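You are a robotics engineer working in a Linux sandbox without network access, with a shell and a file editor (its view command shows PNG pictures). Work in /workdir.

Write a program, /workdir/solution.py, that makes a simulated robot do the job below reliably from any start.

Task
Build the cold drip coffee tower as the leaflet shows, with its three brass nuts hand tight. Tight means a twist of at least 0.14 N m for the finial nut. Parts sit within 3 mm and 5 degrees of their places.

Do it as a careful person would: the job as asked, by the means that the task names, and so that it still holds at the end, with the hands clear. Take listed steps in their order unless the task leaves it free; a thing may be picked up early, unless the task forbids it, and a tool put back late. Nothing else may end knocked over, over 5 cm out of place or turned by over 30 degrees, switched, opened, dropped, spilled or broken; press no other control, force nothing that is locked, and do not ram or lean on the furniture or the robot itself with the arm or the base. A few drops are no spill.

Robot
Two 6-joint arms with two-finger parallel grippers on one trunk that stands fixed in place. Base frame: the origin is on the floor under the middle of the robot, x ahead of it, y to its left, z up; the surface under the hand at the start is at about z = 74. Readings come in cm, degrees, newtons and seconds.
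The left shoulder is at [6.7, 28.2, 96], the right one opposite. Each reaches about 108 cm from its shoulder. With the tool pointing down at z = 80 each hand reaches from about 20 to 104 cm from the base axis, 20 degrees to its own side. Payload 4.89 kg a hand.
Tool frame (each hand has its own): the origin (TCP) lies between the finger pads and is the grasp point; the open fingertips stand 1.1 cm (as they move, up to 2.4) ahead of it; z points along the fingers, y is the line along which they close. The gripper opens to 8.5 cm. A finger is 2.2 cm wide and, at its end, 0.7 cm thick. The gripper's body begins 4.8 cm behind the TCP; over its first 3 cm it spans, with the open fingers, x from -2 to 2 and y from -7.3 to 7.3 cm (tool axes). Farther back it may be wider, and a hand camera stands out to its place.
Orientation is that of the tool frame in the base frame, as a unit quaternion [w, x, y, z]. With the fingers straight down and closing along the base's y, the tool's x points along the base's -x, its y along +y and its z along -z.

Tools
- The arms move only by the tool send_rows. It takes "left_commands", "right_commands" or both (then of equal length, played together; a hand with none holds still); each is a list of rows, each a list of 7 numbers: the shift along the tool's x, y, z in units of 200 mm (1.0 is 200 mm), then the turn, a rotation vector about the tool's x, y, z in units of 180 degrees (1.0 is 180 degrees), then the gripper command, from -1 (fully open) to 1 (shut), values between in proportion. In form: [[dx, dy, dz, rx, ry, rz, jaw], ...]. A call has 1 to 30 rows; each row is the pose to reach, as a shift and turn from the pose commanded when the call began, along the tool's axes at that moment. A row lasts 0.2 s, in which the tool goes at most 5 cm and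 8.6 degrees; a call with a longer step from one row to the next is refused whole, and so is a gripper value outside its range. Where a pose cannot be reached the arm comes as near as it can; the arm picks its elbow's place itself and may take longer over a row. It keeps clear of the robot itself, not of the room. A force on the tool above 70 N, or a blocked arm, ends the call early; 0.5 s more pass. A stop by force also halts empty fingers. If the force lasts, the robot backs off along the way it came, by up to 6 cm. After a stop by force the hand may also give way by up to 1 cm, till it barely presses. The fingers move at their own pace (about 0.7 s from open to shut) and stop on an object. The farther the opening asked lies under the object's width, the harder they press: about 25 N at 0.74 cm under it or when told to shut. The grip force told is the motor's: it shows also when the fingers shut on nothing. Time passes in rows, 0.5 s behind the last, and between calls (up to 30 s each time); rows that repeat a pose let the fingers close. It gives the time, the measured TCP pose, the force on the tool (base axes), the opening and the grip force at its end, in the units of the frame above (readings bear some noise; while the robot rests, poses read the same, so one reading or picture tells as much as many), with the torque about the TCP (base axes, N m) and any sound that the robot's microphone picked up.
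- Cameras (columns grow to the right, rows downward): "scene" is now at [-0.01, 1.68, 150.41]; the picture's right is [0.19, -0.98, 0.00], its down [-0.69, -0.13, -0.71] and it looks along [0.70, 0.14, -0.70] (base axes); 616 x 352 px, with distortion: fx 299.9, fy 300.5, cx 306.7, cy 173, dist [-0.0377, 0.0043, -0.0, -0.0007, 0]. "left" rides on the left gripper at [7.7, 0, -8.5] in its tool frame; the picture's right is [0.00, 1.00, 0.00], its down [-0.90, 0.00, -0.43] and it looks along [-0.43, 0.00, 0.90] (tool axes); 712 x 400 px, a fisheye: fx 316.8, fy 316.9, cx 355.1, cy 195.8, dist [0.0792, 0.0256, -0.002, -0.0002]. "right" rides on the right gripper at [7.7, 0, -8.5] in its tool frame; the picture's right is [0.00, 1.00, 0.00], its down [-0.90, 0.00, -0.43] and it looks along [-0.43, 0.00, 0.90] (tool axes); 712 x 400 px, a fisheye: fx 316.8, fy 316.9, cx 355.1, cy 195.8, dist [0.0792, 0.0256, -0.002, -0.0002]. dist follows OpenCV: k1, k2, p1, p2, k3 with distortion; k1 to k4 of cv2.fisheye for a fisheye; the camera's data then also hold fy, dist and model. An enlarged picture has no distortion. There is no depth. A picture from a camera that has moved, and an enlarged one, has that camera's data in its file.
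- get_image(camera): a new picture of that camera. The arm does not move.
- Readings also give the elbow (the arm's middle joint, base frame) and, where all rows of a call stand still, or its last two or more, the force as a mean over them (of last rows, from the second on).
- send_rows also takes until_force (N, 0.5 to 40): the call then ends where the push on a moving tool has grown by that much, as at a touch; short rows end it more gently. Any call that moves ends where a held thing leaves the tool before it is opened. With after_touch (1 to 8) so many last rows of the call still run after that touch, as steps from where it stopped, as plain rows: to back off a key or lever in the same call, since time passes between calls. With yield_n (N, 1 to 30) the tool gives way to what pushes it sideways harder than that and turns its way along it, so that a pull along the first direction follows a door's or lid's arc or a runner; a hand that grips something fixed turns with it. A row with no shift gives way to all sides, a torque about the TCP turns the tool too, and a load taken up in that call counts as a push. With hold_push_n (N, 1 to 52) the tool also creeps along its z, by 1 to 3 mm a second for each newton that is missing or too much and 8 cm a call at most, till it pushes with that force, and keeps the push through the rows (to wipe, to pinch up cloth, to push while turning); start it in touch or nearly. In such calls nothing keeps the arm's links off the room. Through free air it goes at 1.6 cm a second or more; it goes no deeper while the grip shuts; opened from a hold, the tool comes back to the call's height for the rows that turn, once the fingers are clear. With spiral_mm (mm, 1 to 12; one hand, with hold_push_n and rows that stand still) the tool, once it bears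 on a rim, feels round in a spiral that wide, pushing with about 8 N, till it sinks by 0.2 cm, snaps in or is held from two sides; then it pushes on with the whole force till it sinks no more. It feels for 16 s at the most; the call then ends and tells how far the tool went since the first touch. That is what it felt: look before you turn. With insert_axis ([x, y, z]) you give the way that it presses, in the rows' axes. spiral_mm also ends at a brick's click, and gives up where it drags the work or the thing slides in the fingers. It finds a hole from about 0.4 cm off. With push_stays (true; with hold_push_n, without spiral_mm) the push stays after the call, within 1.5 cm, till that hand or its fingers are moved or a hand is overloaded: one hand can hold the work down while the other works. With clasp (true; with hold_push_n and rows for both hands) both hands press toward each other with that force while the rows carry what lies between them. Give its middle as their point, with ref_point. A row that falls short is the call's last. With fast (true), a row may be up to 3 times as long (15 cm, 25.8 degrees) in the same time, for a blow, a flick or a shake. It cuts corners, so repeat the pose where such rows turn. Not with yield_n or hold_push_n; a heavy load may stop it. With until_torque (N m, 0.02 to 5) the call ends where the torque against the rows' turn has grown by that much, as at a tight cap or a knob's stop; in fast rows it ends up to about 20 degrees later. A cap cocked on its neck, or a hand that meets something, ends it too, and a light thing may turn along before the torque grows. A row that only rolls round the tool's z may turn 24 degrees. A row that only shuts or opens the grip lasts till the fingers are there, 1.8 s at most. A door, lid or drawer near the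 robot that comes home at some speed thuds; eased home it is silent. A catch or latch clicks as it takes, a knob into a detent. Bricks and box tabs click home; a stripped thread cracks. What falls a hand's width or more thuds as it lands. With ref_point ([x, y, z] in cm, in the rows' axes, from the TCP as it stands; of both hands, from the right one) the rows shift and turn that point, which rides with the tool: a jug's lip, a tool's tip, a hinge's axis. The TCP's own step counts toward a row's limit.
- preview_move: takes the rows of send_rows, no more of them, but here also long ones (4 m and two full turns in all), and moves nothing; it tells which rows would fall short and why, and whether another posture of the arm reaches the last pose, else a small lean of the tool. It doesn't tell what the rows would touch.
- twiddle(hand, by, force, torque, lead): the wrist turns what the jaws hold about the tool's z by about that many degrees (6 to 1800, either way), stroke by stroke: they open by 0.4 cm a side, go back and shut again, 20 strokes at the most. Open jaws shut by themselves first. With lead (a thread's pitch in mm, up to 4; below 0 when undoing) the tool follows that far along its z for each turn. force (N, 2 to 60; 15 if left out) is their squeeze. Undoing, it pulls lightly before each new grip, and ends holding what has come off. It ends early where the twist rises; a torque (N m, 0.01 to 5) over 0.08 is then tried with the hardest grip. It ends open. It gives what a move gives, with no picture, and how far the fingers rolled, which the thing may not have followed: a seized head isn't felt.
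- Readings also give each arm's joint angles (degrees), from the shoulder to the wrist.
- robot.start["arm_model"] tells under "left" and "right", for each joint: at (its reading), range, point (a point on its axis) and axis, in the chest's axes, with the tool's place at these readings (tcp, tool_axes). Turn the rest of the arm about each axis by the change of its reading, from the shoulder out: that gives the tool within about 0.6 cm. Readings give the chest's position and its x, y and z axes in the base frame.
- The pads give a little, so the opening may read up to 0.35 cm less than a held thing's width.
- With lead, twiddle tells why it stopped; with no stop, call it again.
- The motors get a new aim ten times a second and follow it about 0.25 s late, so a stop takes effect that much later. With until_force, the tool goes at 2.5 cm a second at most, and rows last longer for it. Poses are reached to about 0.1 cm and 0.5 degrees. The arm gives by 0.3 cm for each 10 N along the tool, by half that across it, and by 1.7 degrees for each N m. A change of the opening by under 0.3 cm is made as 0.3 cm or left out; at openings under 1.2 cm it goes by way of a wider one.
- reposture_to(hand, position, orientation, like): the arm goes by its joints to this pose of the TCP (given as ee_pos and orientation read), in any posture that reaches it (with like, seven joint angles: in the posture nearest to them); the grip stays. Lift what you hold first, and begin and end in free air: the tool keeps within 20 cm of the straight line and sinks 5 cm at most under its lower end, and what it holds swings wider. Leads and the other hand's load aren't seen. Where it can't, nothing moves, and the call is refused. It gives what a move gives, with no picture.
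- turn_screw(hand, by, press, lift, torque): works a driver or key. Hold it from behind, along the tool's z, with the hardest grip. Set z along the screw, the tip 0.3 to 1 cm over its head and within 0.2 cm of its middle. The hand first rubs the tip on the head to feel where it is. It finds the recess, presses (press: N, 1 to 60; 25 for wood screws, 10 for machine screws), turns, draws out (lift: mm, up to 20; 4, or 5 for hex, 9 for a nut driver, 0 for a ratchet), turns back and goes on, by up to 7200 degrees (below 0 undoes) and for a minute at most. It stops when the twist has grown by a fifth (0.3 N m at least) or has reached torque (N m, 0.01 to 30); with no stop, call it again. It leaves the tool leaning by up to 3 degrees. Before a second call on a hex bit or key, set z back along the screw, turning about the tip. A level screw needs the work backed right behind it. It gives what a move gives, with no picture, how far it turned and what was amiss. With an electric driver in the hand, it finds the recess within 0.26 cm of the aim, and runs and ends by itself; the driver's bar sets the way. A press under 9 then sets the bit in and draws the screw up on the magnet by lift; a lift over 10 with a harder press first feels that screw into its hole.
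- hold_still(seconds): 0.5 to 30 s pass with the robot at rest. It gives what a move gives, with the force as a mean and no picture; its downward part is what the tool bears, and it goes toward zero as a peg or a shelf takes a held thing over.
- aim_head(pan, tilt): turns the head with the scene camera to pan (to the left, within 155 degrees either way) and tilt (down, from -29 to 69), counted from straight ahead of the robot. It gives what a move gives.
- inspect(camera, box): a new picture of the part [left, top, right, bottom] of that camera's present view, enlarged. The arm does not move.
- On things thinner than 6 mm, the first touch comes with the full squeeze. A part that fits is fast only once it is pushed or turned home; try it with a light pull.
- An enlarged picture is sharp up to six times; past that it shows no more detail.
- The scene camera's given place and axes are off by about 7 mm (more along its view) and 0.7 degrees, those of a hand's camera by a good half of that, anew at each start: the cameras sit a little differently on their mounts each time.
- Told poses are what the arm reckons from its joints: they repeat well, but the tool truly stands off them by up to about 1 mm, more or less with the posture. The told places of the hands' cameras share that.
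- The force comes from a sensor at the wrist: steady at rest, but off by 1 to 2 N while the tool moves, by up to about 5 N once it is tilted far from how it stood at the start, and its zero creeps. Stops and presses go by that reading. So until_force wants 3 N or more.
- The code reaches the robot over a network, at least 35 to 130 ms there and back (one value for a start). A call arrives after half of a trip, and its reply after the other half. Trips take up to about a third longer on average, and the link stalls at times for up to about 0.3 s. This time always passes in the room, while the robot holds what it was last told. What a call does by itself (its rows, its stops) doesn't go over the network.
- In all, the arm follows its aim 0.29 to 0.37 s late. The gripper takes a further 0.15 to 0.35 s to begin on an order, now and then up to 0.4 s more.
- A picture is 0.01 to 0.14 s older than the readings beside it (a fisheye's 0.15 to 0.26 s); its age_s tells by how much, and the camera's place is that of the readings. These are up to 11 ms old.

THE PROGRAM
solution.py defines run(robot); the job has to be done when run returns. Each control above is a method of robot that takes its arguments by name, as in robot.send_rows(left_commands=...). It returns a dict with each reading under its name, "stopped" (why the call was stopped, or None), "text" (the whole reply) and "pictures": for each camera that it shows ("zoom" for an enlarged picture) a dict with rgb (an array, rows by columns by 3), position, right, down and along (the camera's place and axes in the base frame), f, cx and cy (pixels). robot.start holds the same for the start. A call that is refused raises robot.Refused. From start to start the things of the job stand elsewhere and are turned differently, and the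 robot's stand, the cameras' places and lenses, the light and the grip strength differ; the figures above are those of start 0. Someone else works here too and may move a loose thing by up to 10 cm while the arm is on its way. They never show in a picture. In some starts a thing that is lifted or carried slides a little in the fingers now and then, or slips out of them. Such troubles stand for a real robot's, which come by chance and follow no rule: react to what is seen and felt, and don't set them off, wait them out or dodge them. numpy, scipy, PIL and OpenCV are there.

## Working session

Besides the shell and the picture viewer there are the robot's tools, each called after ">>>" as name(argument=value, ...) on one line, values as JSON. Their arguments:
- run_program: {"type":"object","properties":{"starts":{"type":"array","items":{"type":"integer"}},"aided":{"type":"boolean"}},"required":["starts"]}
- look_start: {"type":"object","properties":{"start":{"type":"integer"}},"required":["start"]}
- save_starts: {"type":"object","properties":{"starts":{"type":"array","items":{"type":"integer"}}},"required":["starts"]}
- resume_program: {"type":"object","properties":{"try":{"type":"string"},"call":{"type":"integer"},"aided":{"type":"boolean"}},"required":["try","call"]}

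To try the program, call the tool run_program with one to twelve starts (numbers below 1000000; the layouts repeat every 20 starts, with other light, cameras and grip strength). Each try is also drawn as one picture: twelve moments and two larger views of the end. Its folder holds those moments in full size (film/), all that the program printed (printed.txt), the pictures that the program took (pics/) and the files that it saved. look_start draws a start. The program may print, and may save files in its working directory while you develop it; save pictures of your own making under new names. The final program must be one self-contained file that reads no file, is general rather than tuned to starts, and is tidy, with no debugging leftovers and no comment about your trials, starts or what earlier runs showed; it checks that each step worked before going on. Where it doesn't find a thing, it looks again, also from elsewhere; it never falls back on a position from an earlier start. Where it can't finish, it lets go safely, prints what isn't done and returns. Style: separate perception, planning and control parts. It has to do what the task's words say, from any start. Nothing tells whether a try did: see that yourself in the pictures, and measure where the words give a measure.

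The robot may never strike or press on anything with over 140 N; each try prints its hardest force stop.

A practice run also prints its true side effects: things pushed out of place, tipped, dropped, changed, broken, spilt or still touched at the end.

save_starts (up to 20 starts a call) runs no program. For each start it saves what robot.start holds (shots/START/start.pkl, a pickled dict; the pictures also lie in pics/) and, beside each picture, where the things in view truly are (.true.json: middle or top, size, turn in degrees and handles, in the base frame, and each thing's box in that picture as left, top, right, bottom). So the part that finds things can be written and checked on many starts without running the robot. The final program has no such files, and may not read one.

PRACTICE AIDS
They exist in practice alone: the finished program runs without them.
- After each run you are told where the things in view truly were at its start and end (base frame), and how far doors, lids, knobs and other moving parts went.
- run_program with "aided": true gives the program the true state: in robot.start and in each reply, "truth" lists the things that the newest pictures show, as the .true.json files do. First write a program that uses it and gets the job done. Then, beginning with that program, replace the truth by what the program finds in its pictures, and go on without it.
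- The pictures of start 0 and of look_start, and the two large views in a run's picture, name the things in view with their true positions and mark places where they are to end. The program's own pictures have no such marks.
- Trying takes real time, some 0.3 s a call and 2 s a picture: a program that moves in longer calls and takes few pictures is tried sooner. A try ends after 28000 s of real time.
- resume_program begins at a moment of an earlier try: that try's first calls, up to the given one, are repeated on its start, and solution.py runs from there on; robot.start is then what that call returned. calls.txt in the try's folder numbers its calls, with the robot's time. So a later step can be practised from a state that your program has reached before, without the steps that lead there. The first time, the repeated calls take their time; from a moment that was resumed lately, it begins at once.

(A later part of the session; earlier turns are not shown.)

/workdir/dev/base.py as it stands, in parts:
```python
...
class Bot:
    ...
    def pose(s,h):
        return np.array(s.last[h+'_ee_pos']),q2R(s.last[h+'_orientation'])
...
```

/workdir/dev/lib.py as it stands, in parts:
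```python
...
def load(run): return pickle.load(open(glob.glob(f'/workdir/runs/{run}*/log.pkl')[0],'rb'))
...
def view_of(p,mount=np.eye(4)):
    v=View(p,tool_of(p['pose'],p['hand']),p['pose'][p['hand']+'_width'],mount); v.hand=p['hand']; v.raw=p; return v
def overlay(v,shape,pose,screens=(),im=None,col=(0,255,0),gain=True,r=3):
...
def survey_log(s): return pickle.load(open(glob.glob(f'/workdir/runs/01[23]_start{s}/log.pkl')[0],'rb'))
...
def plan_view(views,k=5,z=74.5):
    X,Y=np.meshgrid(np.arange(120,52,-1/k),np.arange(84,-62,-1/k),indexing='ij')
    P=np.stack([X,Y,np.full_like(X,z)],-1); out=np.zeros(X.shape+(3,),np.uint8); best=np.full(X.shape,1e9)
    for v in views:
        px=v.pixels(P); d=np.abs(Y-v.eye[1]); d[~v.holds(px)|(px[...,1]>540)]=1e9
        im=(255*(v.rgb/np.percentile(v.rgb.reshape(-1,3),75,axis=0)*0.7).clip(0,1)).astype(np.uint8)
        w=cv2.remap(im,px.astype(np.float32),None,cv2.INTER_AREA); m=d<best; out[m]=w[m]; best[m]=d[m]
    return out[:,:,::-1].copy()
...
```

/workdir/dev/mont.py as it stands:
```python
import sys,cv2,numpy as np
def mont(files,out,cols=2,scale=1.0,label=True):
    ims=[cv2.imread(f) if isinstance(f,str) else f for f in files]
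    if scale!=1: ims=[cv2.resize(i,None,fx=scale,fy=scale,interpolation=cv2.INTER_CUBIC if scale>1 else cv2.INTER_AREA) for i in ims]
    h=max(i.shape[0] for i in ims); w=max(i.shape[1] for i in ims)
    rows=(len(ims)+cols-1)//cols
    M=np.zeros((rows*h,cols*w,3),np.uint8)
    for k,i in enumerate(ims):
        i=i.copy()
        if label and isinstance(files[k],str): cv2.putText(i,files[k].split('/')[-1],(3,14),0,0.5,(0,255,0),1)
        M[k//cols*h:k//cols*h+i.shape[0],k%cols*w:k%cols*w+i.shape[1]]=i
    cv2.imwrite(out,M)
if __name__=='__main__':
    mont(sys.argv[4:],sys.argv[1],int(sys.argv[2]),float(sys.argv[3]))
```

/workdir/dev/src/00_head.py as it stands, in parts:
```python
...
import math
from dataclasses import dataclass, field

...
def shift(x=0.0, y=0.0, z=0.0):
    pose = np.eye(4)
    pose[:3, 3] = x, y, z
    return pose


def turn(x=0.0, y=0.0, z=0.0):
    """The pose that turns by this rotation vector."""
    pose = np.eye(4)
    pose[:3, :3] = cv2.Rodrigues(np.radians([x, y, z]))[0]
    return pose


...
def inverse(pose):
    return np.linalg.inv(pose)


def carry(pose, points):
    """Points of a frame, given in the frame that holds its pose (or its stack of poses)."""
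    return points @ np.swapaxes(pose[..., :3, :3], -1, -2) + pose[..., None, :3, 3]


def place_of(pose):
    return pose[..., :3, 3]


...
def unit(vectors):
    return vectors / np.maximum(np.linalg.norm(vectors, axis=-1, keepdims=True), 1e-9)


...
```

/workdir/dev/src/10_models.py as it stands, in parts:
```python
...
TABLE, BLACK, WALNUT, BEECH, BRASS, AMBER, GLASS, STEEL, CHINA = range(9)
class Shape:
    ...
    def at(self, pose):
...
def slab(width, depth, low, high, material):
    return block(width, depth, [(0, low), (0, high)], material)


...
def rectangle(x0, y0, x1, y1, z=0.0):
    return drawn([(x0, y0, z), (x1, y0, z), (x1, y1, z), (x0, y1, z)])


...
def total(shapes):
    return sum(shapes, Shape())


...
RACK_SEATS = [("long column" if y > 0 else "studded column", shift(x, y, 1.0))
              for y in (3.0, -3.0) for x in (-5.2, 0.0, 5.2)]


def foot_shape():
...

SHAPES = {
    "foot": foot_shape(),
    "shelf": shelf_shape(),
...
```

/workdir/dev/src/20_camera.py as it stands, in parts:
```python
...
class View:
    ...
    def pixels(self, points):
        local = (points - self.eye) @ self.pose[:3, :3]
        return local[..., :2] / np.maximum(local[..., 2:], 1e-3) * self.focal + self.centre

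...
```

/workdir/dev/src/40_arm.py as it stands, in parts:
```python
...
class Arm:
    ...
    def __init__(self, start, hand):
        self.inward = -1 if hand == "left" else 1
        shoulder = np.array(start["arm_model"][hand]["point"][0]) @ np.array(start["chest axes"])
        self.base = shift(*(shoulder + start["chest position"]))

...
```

View /tmp/a.png

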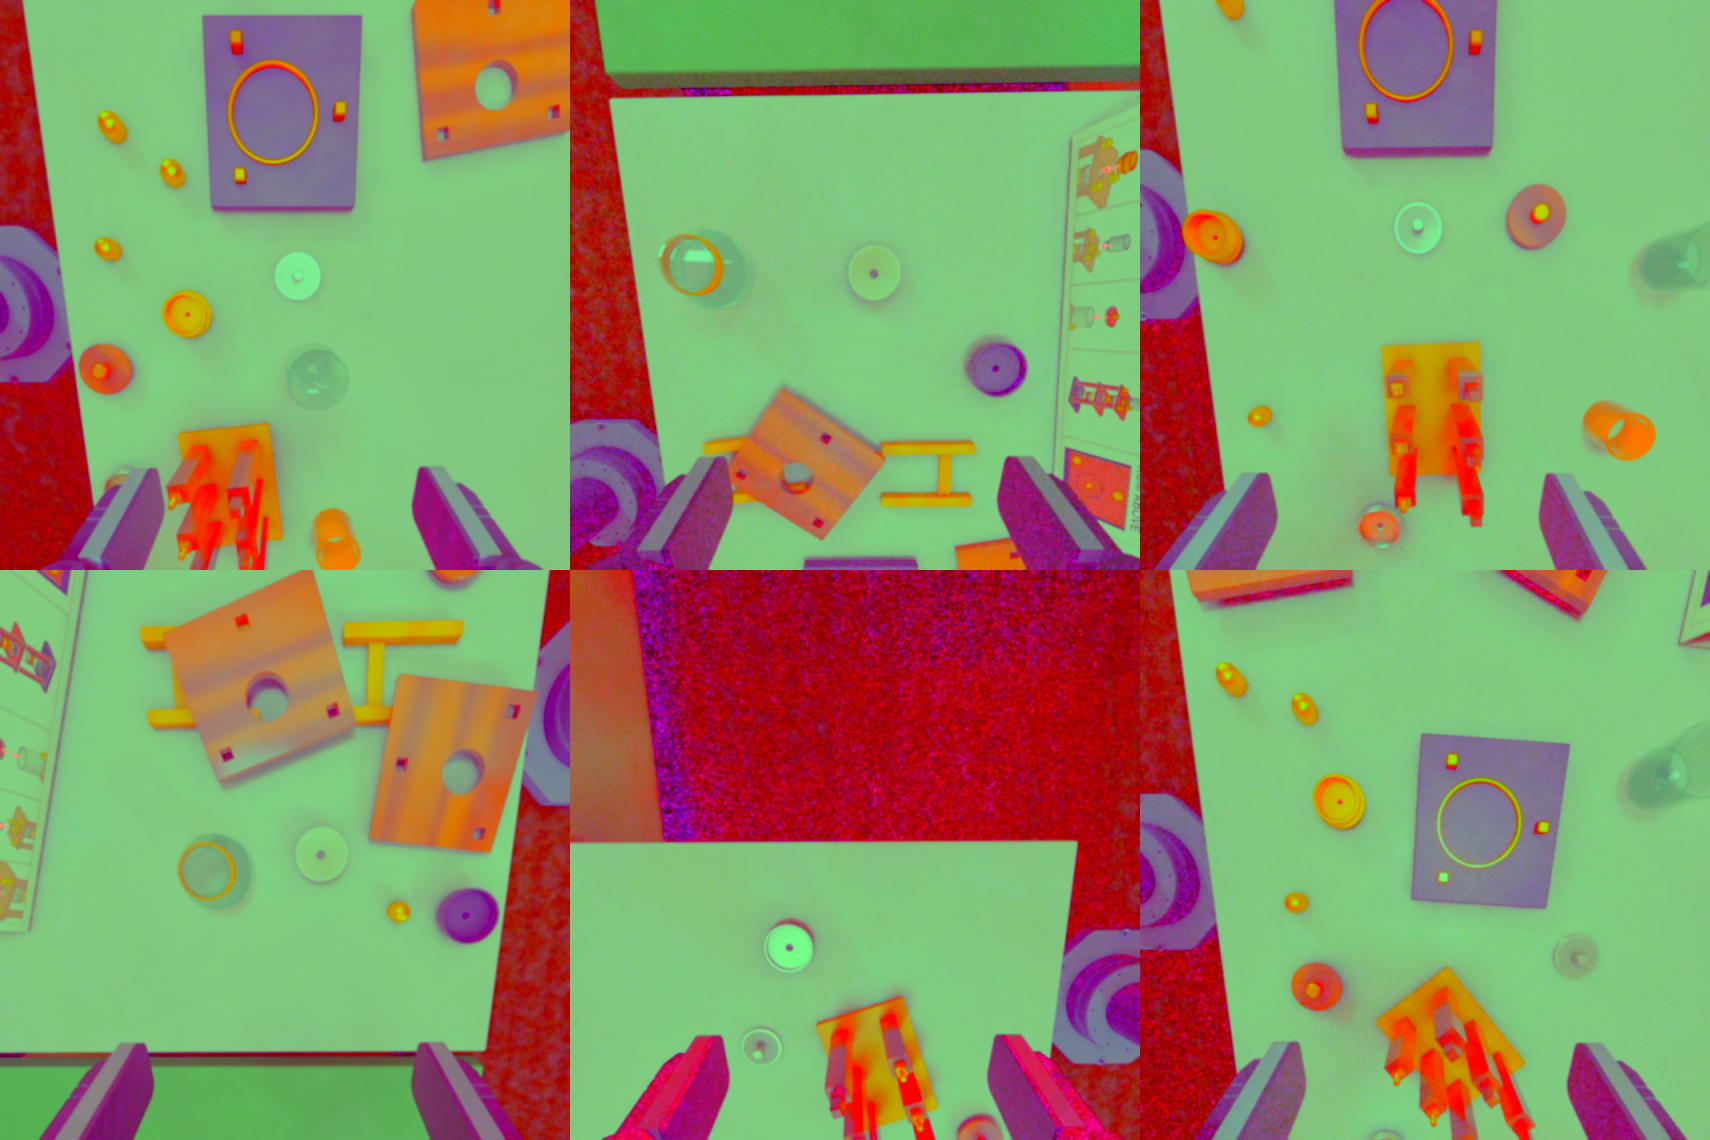

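```bash
cd /workdir; python3 - <<'E'
exec(open('/workdir/dev/lib.py').read())
L=load('008'); print([(i,p['tag'],p['hand']) for i,p in enumerate(L)])
ims=[]
for s,i in ((19,0),(19,2),(8,2)):
    v=view_of(survey_log(s)[i]); im=v.rgb[:,:,::-1]; ims.append((255*(im/np.percentile(im,99)).clip(0,1)).astype(np.uint8))
for p in L:
    if 'leaf' in p['tag'] and p['rgb'].shape[0]==712 and len(ims)<6: ims.append(p['rgb'][:,:,::-1].copy())
mont(ims,'/tmp/a.png',3,0.9)
E
```

```text
[(0, 'grip', 'right'), (1, 'grip', 'right'), (2, 'grip', 'right'), (3, 'grip', 'right'), (4, 'arm', 'right'), (5, 'leaf', 'left'), (6, 'leaf', 'left'), (7, 'leaf', 'right')]
```

View /tmp/a.png

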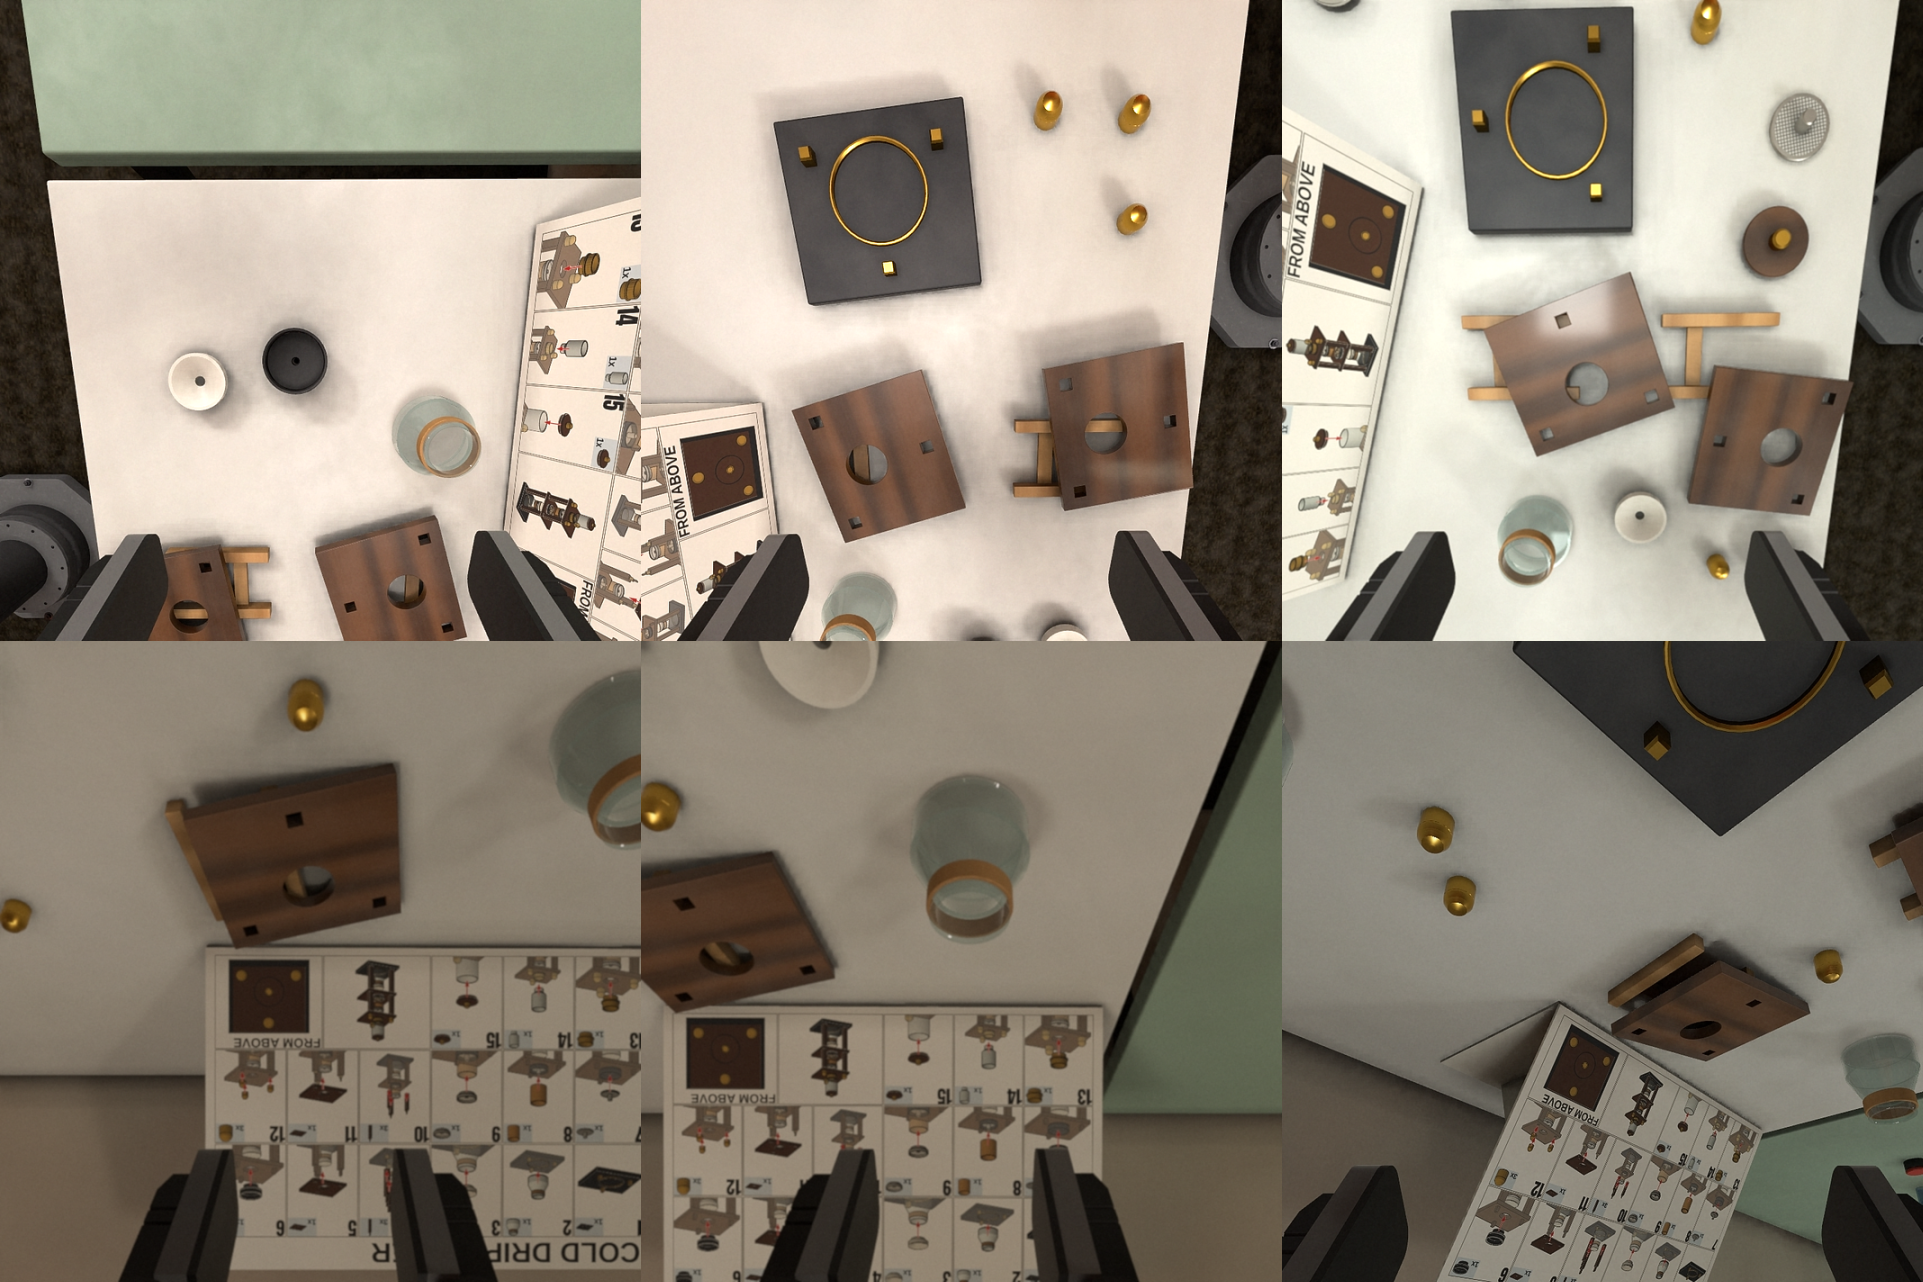

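```bash
cd /workdir; cat > /tmp/t.py <<'E'
exec(open('/workdir/dev/lib.py').read())
MO=pickle.load(open('/workdir/dev/survey_mounts.pkl','rb'))[3]
L=load('008'); vs={i:view_of(L[i],MO[L[i]['hand']]) for i in (5,6,7)}
def ray(i,c,r):
    v=vs[i]; q=np.array([(c-641*(i-5)),r-641])/0.9; return v.eye,unit(v.pose[:3,:3]@np.r_[(q-v.centre)/v.focal,1])
def tri(*obs):
    A=0;b=0
    for o in obs:
        e,d=ray(*o); M=np.eye(3)-np.outer(d,d); A=A+M; b=b+M@e
    return np.linalg.solve(A,b)
def onz(o,z=74):
    e,d=ray(*o); return e+d*(z-e[2])/d[2]
print('BR',tri((5,206,946),(6,665,1007),(7,1560,1002)),'BL',tri((6,1102,1006),(7,1763,1130)),'back',onz((7,1441,1060)))
for o in zip([(5,229,961),(5,309,961),(5,310,1033),(5,229,1033)],[(6,686,1018),(6,764,1018),(6,764,1089),(6,686,1089)],[(7,1573,1022),(7,1620,1053),(7,1590,1095),(7,1542,1067)]): print(tri(*o))
print('row2', tri((5,213,1144),(6,673,1197),(7,1500,1150)))
e,d=ray(5,203,1268); print([e+d*t for t in (50,55,60)])
E
python3 /tmp/t.py
```

```text
BR [106.952  19.103  74.471] BL [106.703  60.862  74.78 ] back [126.106  19.147  74.   ]
[107.283  21.268  75.671]
[107.271  28.696  75.796]
[111.451  28.401  80.621]
[111.173  20.863  80.626]
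row2 [115.198  19.791  89.564]
[array([113.055,  20.415, 101.953]), array([117.89 ,  19.43 , 101.147]), array([122.726,  18.445, 100.341])]
```

```bash
cd /workdir; cat >> /tmp/t.py <<'E'
ims=[]
for i in (5,6,7):
    v=vs[i]; P=shift(106.9,40.0,74.15)@turn(z=-89.7)@turn(x=70)
    k=14; U,W=np.meshgrid(np.arange(-23,23,1/k),np.arange(31,-2,-1/k))
    px=v.pixels(carry(P,np.stack([U,W,0*U],-1).reshape(-1,3))).reshape(U.shape+(2,))
    im=cv2.remap(v.rgb[:,:,::-1],px.astype(np.float32),None,cv2.INTER_LINEAR); im=(im*1.6).clip(0,255).astype(np.uint8)
    for u in range(-20,21,5): cv2.line(im,(int((u+23)*k),440),(int((u+23)*k),462),(0,0,255),1)
    for w in range(0,31,5): cv2.line(im,(0,int((31-w)*k)),(25,int((31-w)*k)),(0,0,255),1)
    ims.append(im)
mont(ims,'/tmp/a.png',3)
E
python3 /tmp/t.py >/dev/null
```

```text
(no output)
```

View /tmp/a.png

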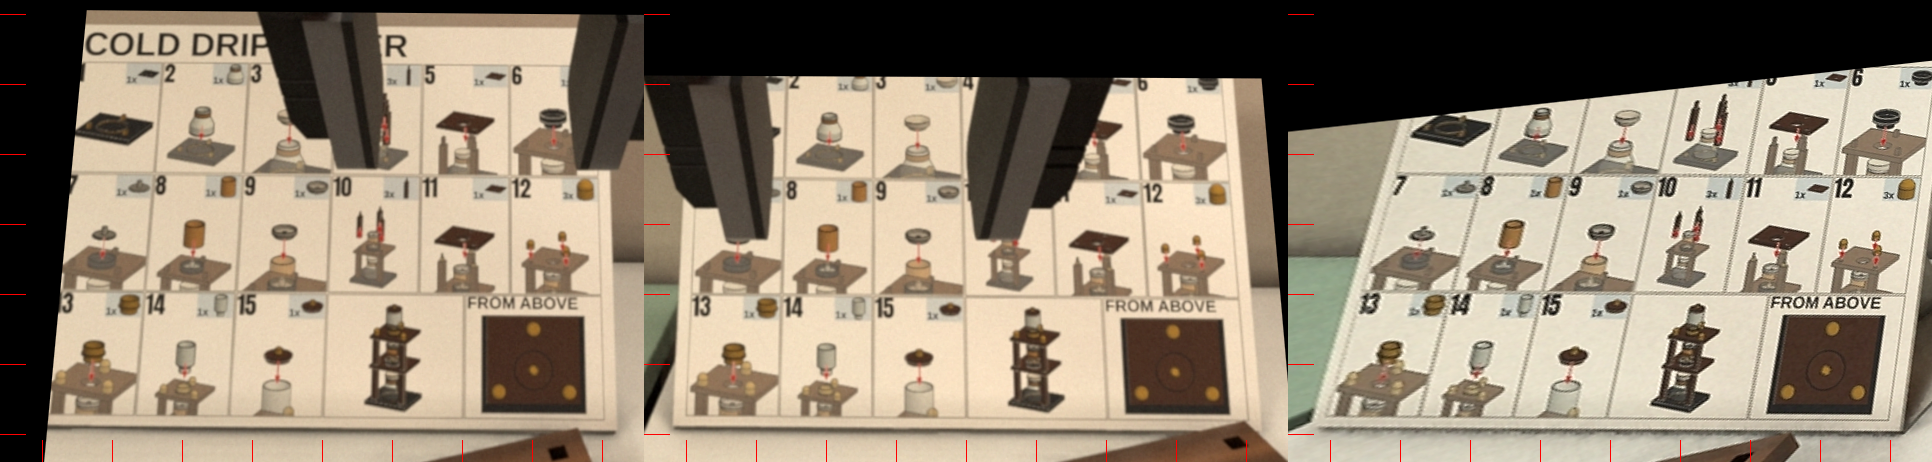

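```bash
cd /workdir; sed -i 's/turn(x=70)/turn(x=62)/; s/np.arange(31,-2,-1\/k)/np.arange(35,-2,-1\/k)/; s/(31-w)/(35-w)/g; s/,440)/,496)/; s/,462)/,518)/' /tmp/t.py; python3 /tmp/t.py >/dev/null
```

```text
(no output)
```

View /tmp/a.png

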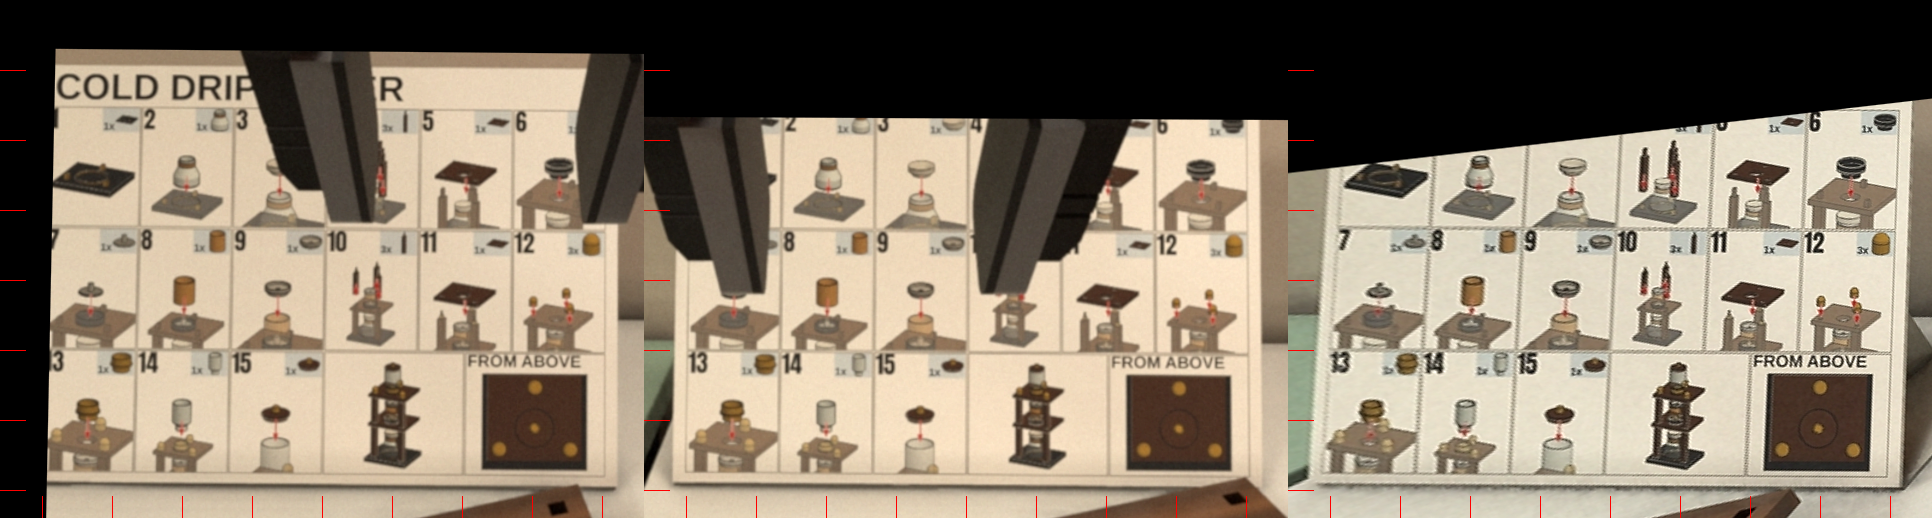

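```bash
cd /workdir; python3 - <<'E'
p='dev/src/10_models.py'; s=open(p).read()
s=s.replace('''SHAPES = {
    "foot"''','''def leaflet_shape():
    """The card's front, with the two darkest pictures of its print. The origin is at its lower edge."""
    face = rectangle(-21, 0.2, 21, 30)
    for left, right in ((11.4, 18.9), (3.6, 6.8)):
        face += slab(right - left, 6.6, -0.01, 0, WALNUT).at(shift((left + right) / 2, 4.8))
    return face.at(turn(x=LEAFLET_SLOPE))


SHAPES = {
    "leaflet": leaflet_shape(),
    "foot"''')
s=s.replace('''              for y in (3.0, -3.0) for x in (-5.2, 0.0, 5.2)]
''','''              for y in (3.0, -3.0) for x in (-5.2, 0.0, 5.2)]
LEAFLET_SLOPE = 61
''')
s+='''SHAPES["rack"] = slab(15.4, 10.4, 0, 1, BEECH) + total(SHAPES[kind].at(seat) for kind, seat in RACK_SEATS)


def finger_reach(opening):
    """How far the fingertips stand ahead of the TCP."""
    return float(np.interp(opening, [2.0, 3.4, 5.3, 6.5, 8.5], [2.45, 2.4, 2.1, 1.9, 1.1]))


def finger_spheres(opening):
    """Spheres (x, y, z, radius) that fill the finger on the tool's +y side and its links."""
    pad, tip = opening / 2, finger_reach(opening)
    end = [(x, pad + 0.38, tip - 0.38, 0.38) for x in (-0.72, 0, 0.72)]
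    shaft = [(x, pad + 0.7, tip - back, 0.72) for x in (-0.5, 0.5) for back in (1.2, 1.9, 2.6, 3.3)]
    links = np.linspace((0, pad + 1.6, tip - 5.2, 1.6), (0, 5.2, -7.8, 2.0), 4)
    return np.array(end + shaft + list(links))


def hand_spheres(opening):
    """Spheres that fill the gripper, its camera and its mount, in the tool's frame."""
    finger = finger_spheres(opening)
    body = [(0, -2, -6.8, 2.1), (0, 2, -6.8, 2.1), (-3.6, 0, -10, 2.2), (5, 0, -11, 1.8), (8.1, 0, -9.8, 2.2),
            (0, 0, -12.5, 4.3), (0, 0, -16.5, 4.3), (0, 0, -20.5, 4.5)]
    return np.r_[finger, finger * (1, -1, 1, 1), body]
'''
open(p,'w').write(s)
E
cat > dev/src/20_camera.py <<'E'


# ======================================================================================
# Perception
# ======================================================================================

# A tone is log green, log red over green and log blue over green, each less that of the table.
# Each material has its mean tone, and its spreads in lightness, in saturation and in hue.
TONES = {
    TABLE: ((-0.04, 0.003, -0.002), (0.18, 0.03, 0.02)),
    BLACK: ((-1.3, 0.0, 0.035), (0.7, 0.06, 0.05)),
    WALNUT: ((-1.0, 0.22, -0.13), (0.7, 0.17, 0.05)),
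    BEECH: ((-0.45, 0.21, -0.3), (0.4, 0.17, 0.05)),
    BRASS: ((-0.5, 0.25, -0.85), (0.9, 0.5, 0.1)),
    AMBER: ((-0.72, 0.3, -0.27), (0.28, 0.2, 0.05)),
    GLASS: ((-0.27, -0.055, -0.015), (0.22, 0.036, 0.03)),
    STEEL: ((-0.25, 0.01, -0.012), (0.4, 0.04, 0.025)),
    CHINA: ((0.05, 0.012, -0.018), (0.12, 0.02, 0.015)),
}


def hidden(points, eye, triangles):
    """Which of the points lie behind a triangle, seen from the eye."""
    corners = np.swapaxes(triangles - eye, 1, 2)
    corners = corners[np.abs(np.linalg.det(corners)) > 1e-5]
    if not len(corners) or not len(points):
        return np.zeros(len(points), bool)
    solve = np.linalg.inv(corners).astype(np.float32)
    rays = (points - eye).astype(np.float32)
    a, b, c = (rays @ solve[:, k].T for k in range(3))
    reach = np.linalg.norm(rays, axis=1, keepdims=True)
    return ((a >= 0) & (b >= 0) & (c >= 0) & (a + b + c > reach / (reach - 0.07))).any(1)


def seen_edges(shape, eye, screens=()):
    """The edge rows that show from the eye: outlines and sharp edges that nothing covers."""
    edges = shape.edges
    view = eye - edges[:, :3]
    first, second = (edges[:, 6:9] * view).sum(1) > 0, (edges[:, 9:12] * view).sum(1) > 0
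    edges = edges[(first != second) | (first & (edges[:, 12] > 0))]
    return edges[~hidden(edges[:, :3], eye, np.concatenate([shape.triangles, *screens]))]


def seen_faces(shape, eye, count):
    """So many face rows that show from the eye, spread evenly over the picture of the shape."""
    faces = shape.faces
    areas = faces[:, 7] * np.maximum((faces[:, 3:6] * unit(eye - faces[:, :3])).sum(1), 0)
    areas[areas > 0] *= ~hidden(faces[areas > 0, :3], eye, shape.triangles)
    areas *= np.where(faces[:, 6] == BRASS, 3, 1)
    return faces[np.searchsorted(np.cumsum(areas), (np.arange(count) + 0.5) / count * areas.sum())]


def sample(image, pixels):
    return cv2.remap(image, pixels.astype(np.float32), None, cv2.INTER_LINEAR)


class View:
    """An enlarged picture from a hand camera, with the tool's pose when it was taken."""

    def __init__(self, picture, tool, opening, mount=np.eye(4)):
        rgb = np.asarray(picture["rgb"], np.float32)
        self.size = rgb.shape[1::-1]
        self.smooth = cv2.GaussianBlur(rgb, (0, 0), 1.1)
        self.focal, self.centre = picture["f"], np.array([picture["cx"], picture["cy"]], float)
        self.told = shift(*picture["position"])
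        self.told[:3, :3] = np.column_stack([picture[axis] for axis in ("right", "down", "along")])
        self.tool = tool
        self.remount(mount)
        self.clear = self.past_fingers(opening)

    def remount(self, mount):
        """Allows for the camera sitting off its told place by this pose, in the tool's frame."""
        self.pose = self.tool @ mount @ inverse(self.tool) @ self.told
        self.eye = place_of(self.pose)

    def pixels(self, points):
        local = (points - self.eye) @ self.pose[:3, :3]
        return local[..., :2] / np.maximum(local[..., 2:], 1e-3) * self.focal + self.centre

    def past_fingers(self, opening):
        """A map that is 1 where the fingers leave the picture free."""
        clear = np.zeros(self.size[::-1], np.uint8)
        clear[3:-3, 3:-3] = 1
        pad, tip = opening / 2, finger_reach(opening)
        for side in (-1, 1):
            corners = [(x, side * y, z) for x in (-1.25, 1.25) for y, z in (
                (pad - 0.08, tip + 0.1), (pad + 1.3, tip + 0.1), (pad - 0.08, -3), (pad + 3.3, -3))]
            outline = self.pixels(carry(self.tool, np.array(corners))).astype(np.int32)
            cv2.fillConvexPoly(clear, cv2.convexHull(outline), 0)
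        return clear.astype(np.float32)

    def shows(self, points):
        return sample(self.clear, self.pixels(points)[None])[0] > 0.5 if len(points) else np.zeros(0, bool)

    @cached_property
    def tones(self):
        logs = np.log(self.smooth + 4)
        tones = np.dstack([logs[..., 1], logs[..., 0] - logs[..., 1], logs[..., 2] - logs[..., 1]])
        small = cv2.resize(tones, None, fx=1 / 8, fy=1 / 8, interpolation=cv2.INTER_AREA)
        table = np.median(small[small[..., 0] >= np.percentile(small[..., 0], 75)], axis=0)
        for _ in range(2):
            plain = ((small - table)[..., 0] > -0.35) & (np.abs(small - table)[..., 1:].max(-1) < 0.05)
            sums = cv2.GaussianBlur(np.dstack([small * plain[..., None], plain]), (0, 0), 7)
            table = (sums[..., :3] + 0.01 * table) / (sums[..., 3:] + 0.01)
        return tones - cv2.resize(table, self.size)

    @cached_property
    def likeness(self):
        """For each material, a map from 0 to 1 of how much each pixel looks like it."""
        maps = {}
        for material, (mean, spreads) in TONES.items():
            a, b = unit(np.array(mean[1:]))
            axes = np.array([[1, 0, 0], [0, a, b], [0, -b, a]]) / np.array(spreads)[:, None]
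            misses = cv2.transform(self.tones, np.c_[axes, -axes @ mean])
            maps[material] = self.clear / (1 + cv2.transform(misses * misses, np.ones((1, 3))) ** 2)
        return maps

    @cached_property
    def ridges(self):
        """A map of the edges, each as the cosine and sine of twice its normal's angle."""
        logs = np.log(self.smooth + 20)
        dx, dy = cv2.Sobel(logs, -1, 1, 0, scale=1 / 8), cv2.Sobel(logs, -1, 0, 1, scale=1 / 8)
        double = np.dstack([(dx * dx - dy * dy).mean(2), (2 * dx * dy).mean(2)])
        strength = np.sqrt(np.linalg.norm(double, axis=2, keepdims=True))
        around = cv2.GaussianBlur(strength, (0, 0), 2.5)[..., None]
        crest = np.clip(1.6 * (strength - 0.7 * around) / (around + 0.006), 0, 1)
        ridges = double / (strength ** 2 + 1e-9) * crest * self.clear[..., None]
        return 1.3 * cv2.GaussianBlur(ridges, (0, 0), 1.0)

    def match(self, edges, faces, poses):
        """How well edge and face rows fit the picture at each pose, and the share of them in view."""
        cameras = (inverse(self.pose) @ poses)[:, :3].astype(np.float32)
        points = np.r_[edges[:, :3], edges[:, :3] + 0.05 * edges[:, 3:6], faces[:, :3]]
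        local = (cameras.reshape(-1, 4) @ np.c_[points, np.ones(len(points))].T.astype(np.float32))
        x, y, z = np.moveaxis(local.reshape(len(poses), 3, -1), 1, 0)
        scale = np.float32(self.focal) / np.maximum(z, 1e-3)
        pixels = np.stack([x * scale + float(self.centre[0]), y * scale + float(self.centre[1])], -1)
        on_edges, ahead, on_faces = np.split(pixels, [len(edges), 2 * len(edges)], axis=1)
        dx, dy = np.moveaxis(ahead - on_edges, -1, 0)
        ridge = sample(self.ridges, on_edges)
        along = (ridge[..., 0] * (dy * dy - dx * dx) - ridge[..., 1] * 2 * dx * dy) / (dx * dx + dy * dy + 1e-9)
        colour = sum(sample(self.likeness[material], on_faces[:, faces[:, 6] == material]).sum(1)
                     for material in np.unique(faces[:, 6]))
        in_view = sample(self.clear, on_edges).mean(1), sample(self.clear, on_faces).mean(1)
        lines = np.maximum(along.mean(1), 0) / np.maximum(in_view[0], 0.5)
        return lines * (0.15 + colour / len(faces) / np.maximum(in_view[1], 0.5)), np.minimum(*in_view)

    def normals(self, points, directions):
        along = unit(self.pixels(points + 0.01 * directions) - self.pixels(points))
        return np.c_[-along[:, 1], along[:, 0]]

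    def nearest_edges(self, pixels, normals, window):
        """For each pixel, the way along its normal to the likeliest edge, or NaN if none shows."""
        offsets = np.arange(-window - 2, window + 3)
        along = np.c_[normals[:, 1], -normals[:, 0]]
        lines = []
        for side in (-2.0, 0.0, 2.0):
            grid = (pixels + side * along)[:, None] + offsets[:, None] * normals[:, None]
            lines.append(cv2.remap(self.smooth, grid.astype(np.float32), None, cv2.INTER_LINEAR,
                                   borderMode=cv2.BORDER_REPLICATE))
        profile = sum(lines) / 3
        slope = np.linalg.norm(profile[:, 2:] - profile[:, :-2], axis=2) / 2
        sideways = np.linalg.norm(lines[2] - lines[0], axis=2)[:, 2:-2] / 4
        before, here, after = slope[:, :-2], slope[:, 1:-1], slope[:, 2:]
        peaks = (here >= before) & (here > after) & (here > 1.2) & (here > 1.8 * sideways)
        merit = peaks * here / (here + 4) * np.exp(-0.5 * (offsets[2:-2] / (0.6 * window)) ** 2)
        rows, best = np.arange(len(pixels)), merit.argmax(1)
        a, b, c = before[rows, best], here[rows, best], after[rows, best]
        found = offsets[2:-2][best] + 0.5 * (a - c) / np.minimum(a - 2 * b + c, -1e-6)
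        return np.where(merit[rows, best] > 0, found, np.nan)


def adjust(scene, spreads, windows):
    """Finds the values for which the edges of shapes lie on the edges in pictures.

    scene(values) lists (view, shape, pose, screens); spreads tell how far each value is
    expected from zero; windows are the search widths of the rounds, in cm. Returns the values
    and the share of the visible edge points that found their edge.
    """
    spreads = np.array(spreads, float)
    values, share = np.zeros(len(spreads)), 0.0
    for window in windows:
        matches, shown = [], 0
        for view, shape, pose, screens in scene(values):
            back = inverse(pose)
            edges = seen_edges(shape, carry(back, view.eye[None])[0], [carry(back, s) for s in screens])
            edges = edges[view.shows(carry(pose, edges[:, :3]))]
            points = carry(pose, edges[:, :3])
            pixels, normals = view.pixels(points), view.normals(points, edges[:, 3:6] @ pose[:3, :3].T)
            offsets = np.zeros(0)
            if len(edges):
                scale = view.focal / np.linalg.norm(points - view.eye, axis=1).mean()
                offsets = view.nearest_edges(pixels, normals, max(2, round(window * scale)))
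            good = ~np.isnan(offsets)
            matches.append((edges[good, :3], normals[good], (pixels * normals).sum(1)[good] + offsets[good]))
            shown += len(edges)

        def misses(trial):
            return np.concatenate([(view.pixels(carry(pose, points)) * normals).sum(1) - aims
                                   for (view, _, pose, _), (points, normals, aims) in zip(scene(trial), matches)])

        miss = misses(values)
        if len(miss) < 8:
            return values, 0.0
        slopes = np.column_stack([(misses(values + 1e-3 * row) - miss) / 1e-3 for row in np.eye(len(values))])
        change = np.zeros(len(values))
        for _ in range(6):
            rest = miss + slopes @ change
            width = max(0.7, 1.2 * np.median(np.abs(rest)))
            weights = 0.1 / (width ** 2 + rest ** 2)
            normal = slopes.T @ (slopes * weights[:, None]) + np.diag(spreads ** -2)
            change = -np.linalg.solve(normal, slopes.T @ (weights * miss) + values / spreads ** 2)
        values = values + change
        share = (np.abs(miss + slopes @ change) < 1.8).sum() / max(shown, 40)
    return values, share
E
sed -i 's/^from dataclasses import dataclass, field/from dataclasses import dataclass, field\nfrom functools import cached_property/' dev/src/00_head.py
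python3 - <<'E'
p='/workdir/dev/lib.py'; s=open(p).read()
s=s.replace("v.hand=p['hand']; v.raw=p; return v","v.hand=p['hand']; v.raw=p; v.rgb=p['rgb']; return v")
s=s.replace("~v.holds(px)|(px[...,1]>540)","sample(v.clear,px)<0.5")
open(p,'w').write(s)
E
cat > /tmp/t.py <<'E'
exec(open('/workdir/dev/lib.py').read())
MO=pickle.load(open('/workdir/dev/survey_mounts.pkl','rb'))
ims=[]
for s,i in ((0,3),(17,4),(8,1)):
    p=survey_log(s)[i]; v=view_of(p,MO[s][p['hand']]); t=time.time(); r=v.ridges; l=v.likeness; print(time.time()-t)
    ims.append((np.dstack([np.linalg.norm(r,axis=2)]*3)*230+25*v.clear[...,None]).clip(0,255).astype(np.uint8))
    cols={TABLE:(60,60,60),BLACK:(200,0,0),WALNUT:(0,0,200),BEECH:(200,200,0),BRASS:(0,230,230),AMBER:(0,120,255),GLASS:(0,200,0),CHINA:(200,0,200)}
    ims.append(sum(l[m][...,None]*np.array(c) for m,c in cols.items()).clip(0,255).astype(np.uint8))
mont(ims[::2]+ims[1::2],'/tmp/a.png',3,0.9)
E
python3 /tmp/t.py
```

```text
0.08581209182739258
0.09557700157165527
0.06748080253601074
```

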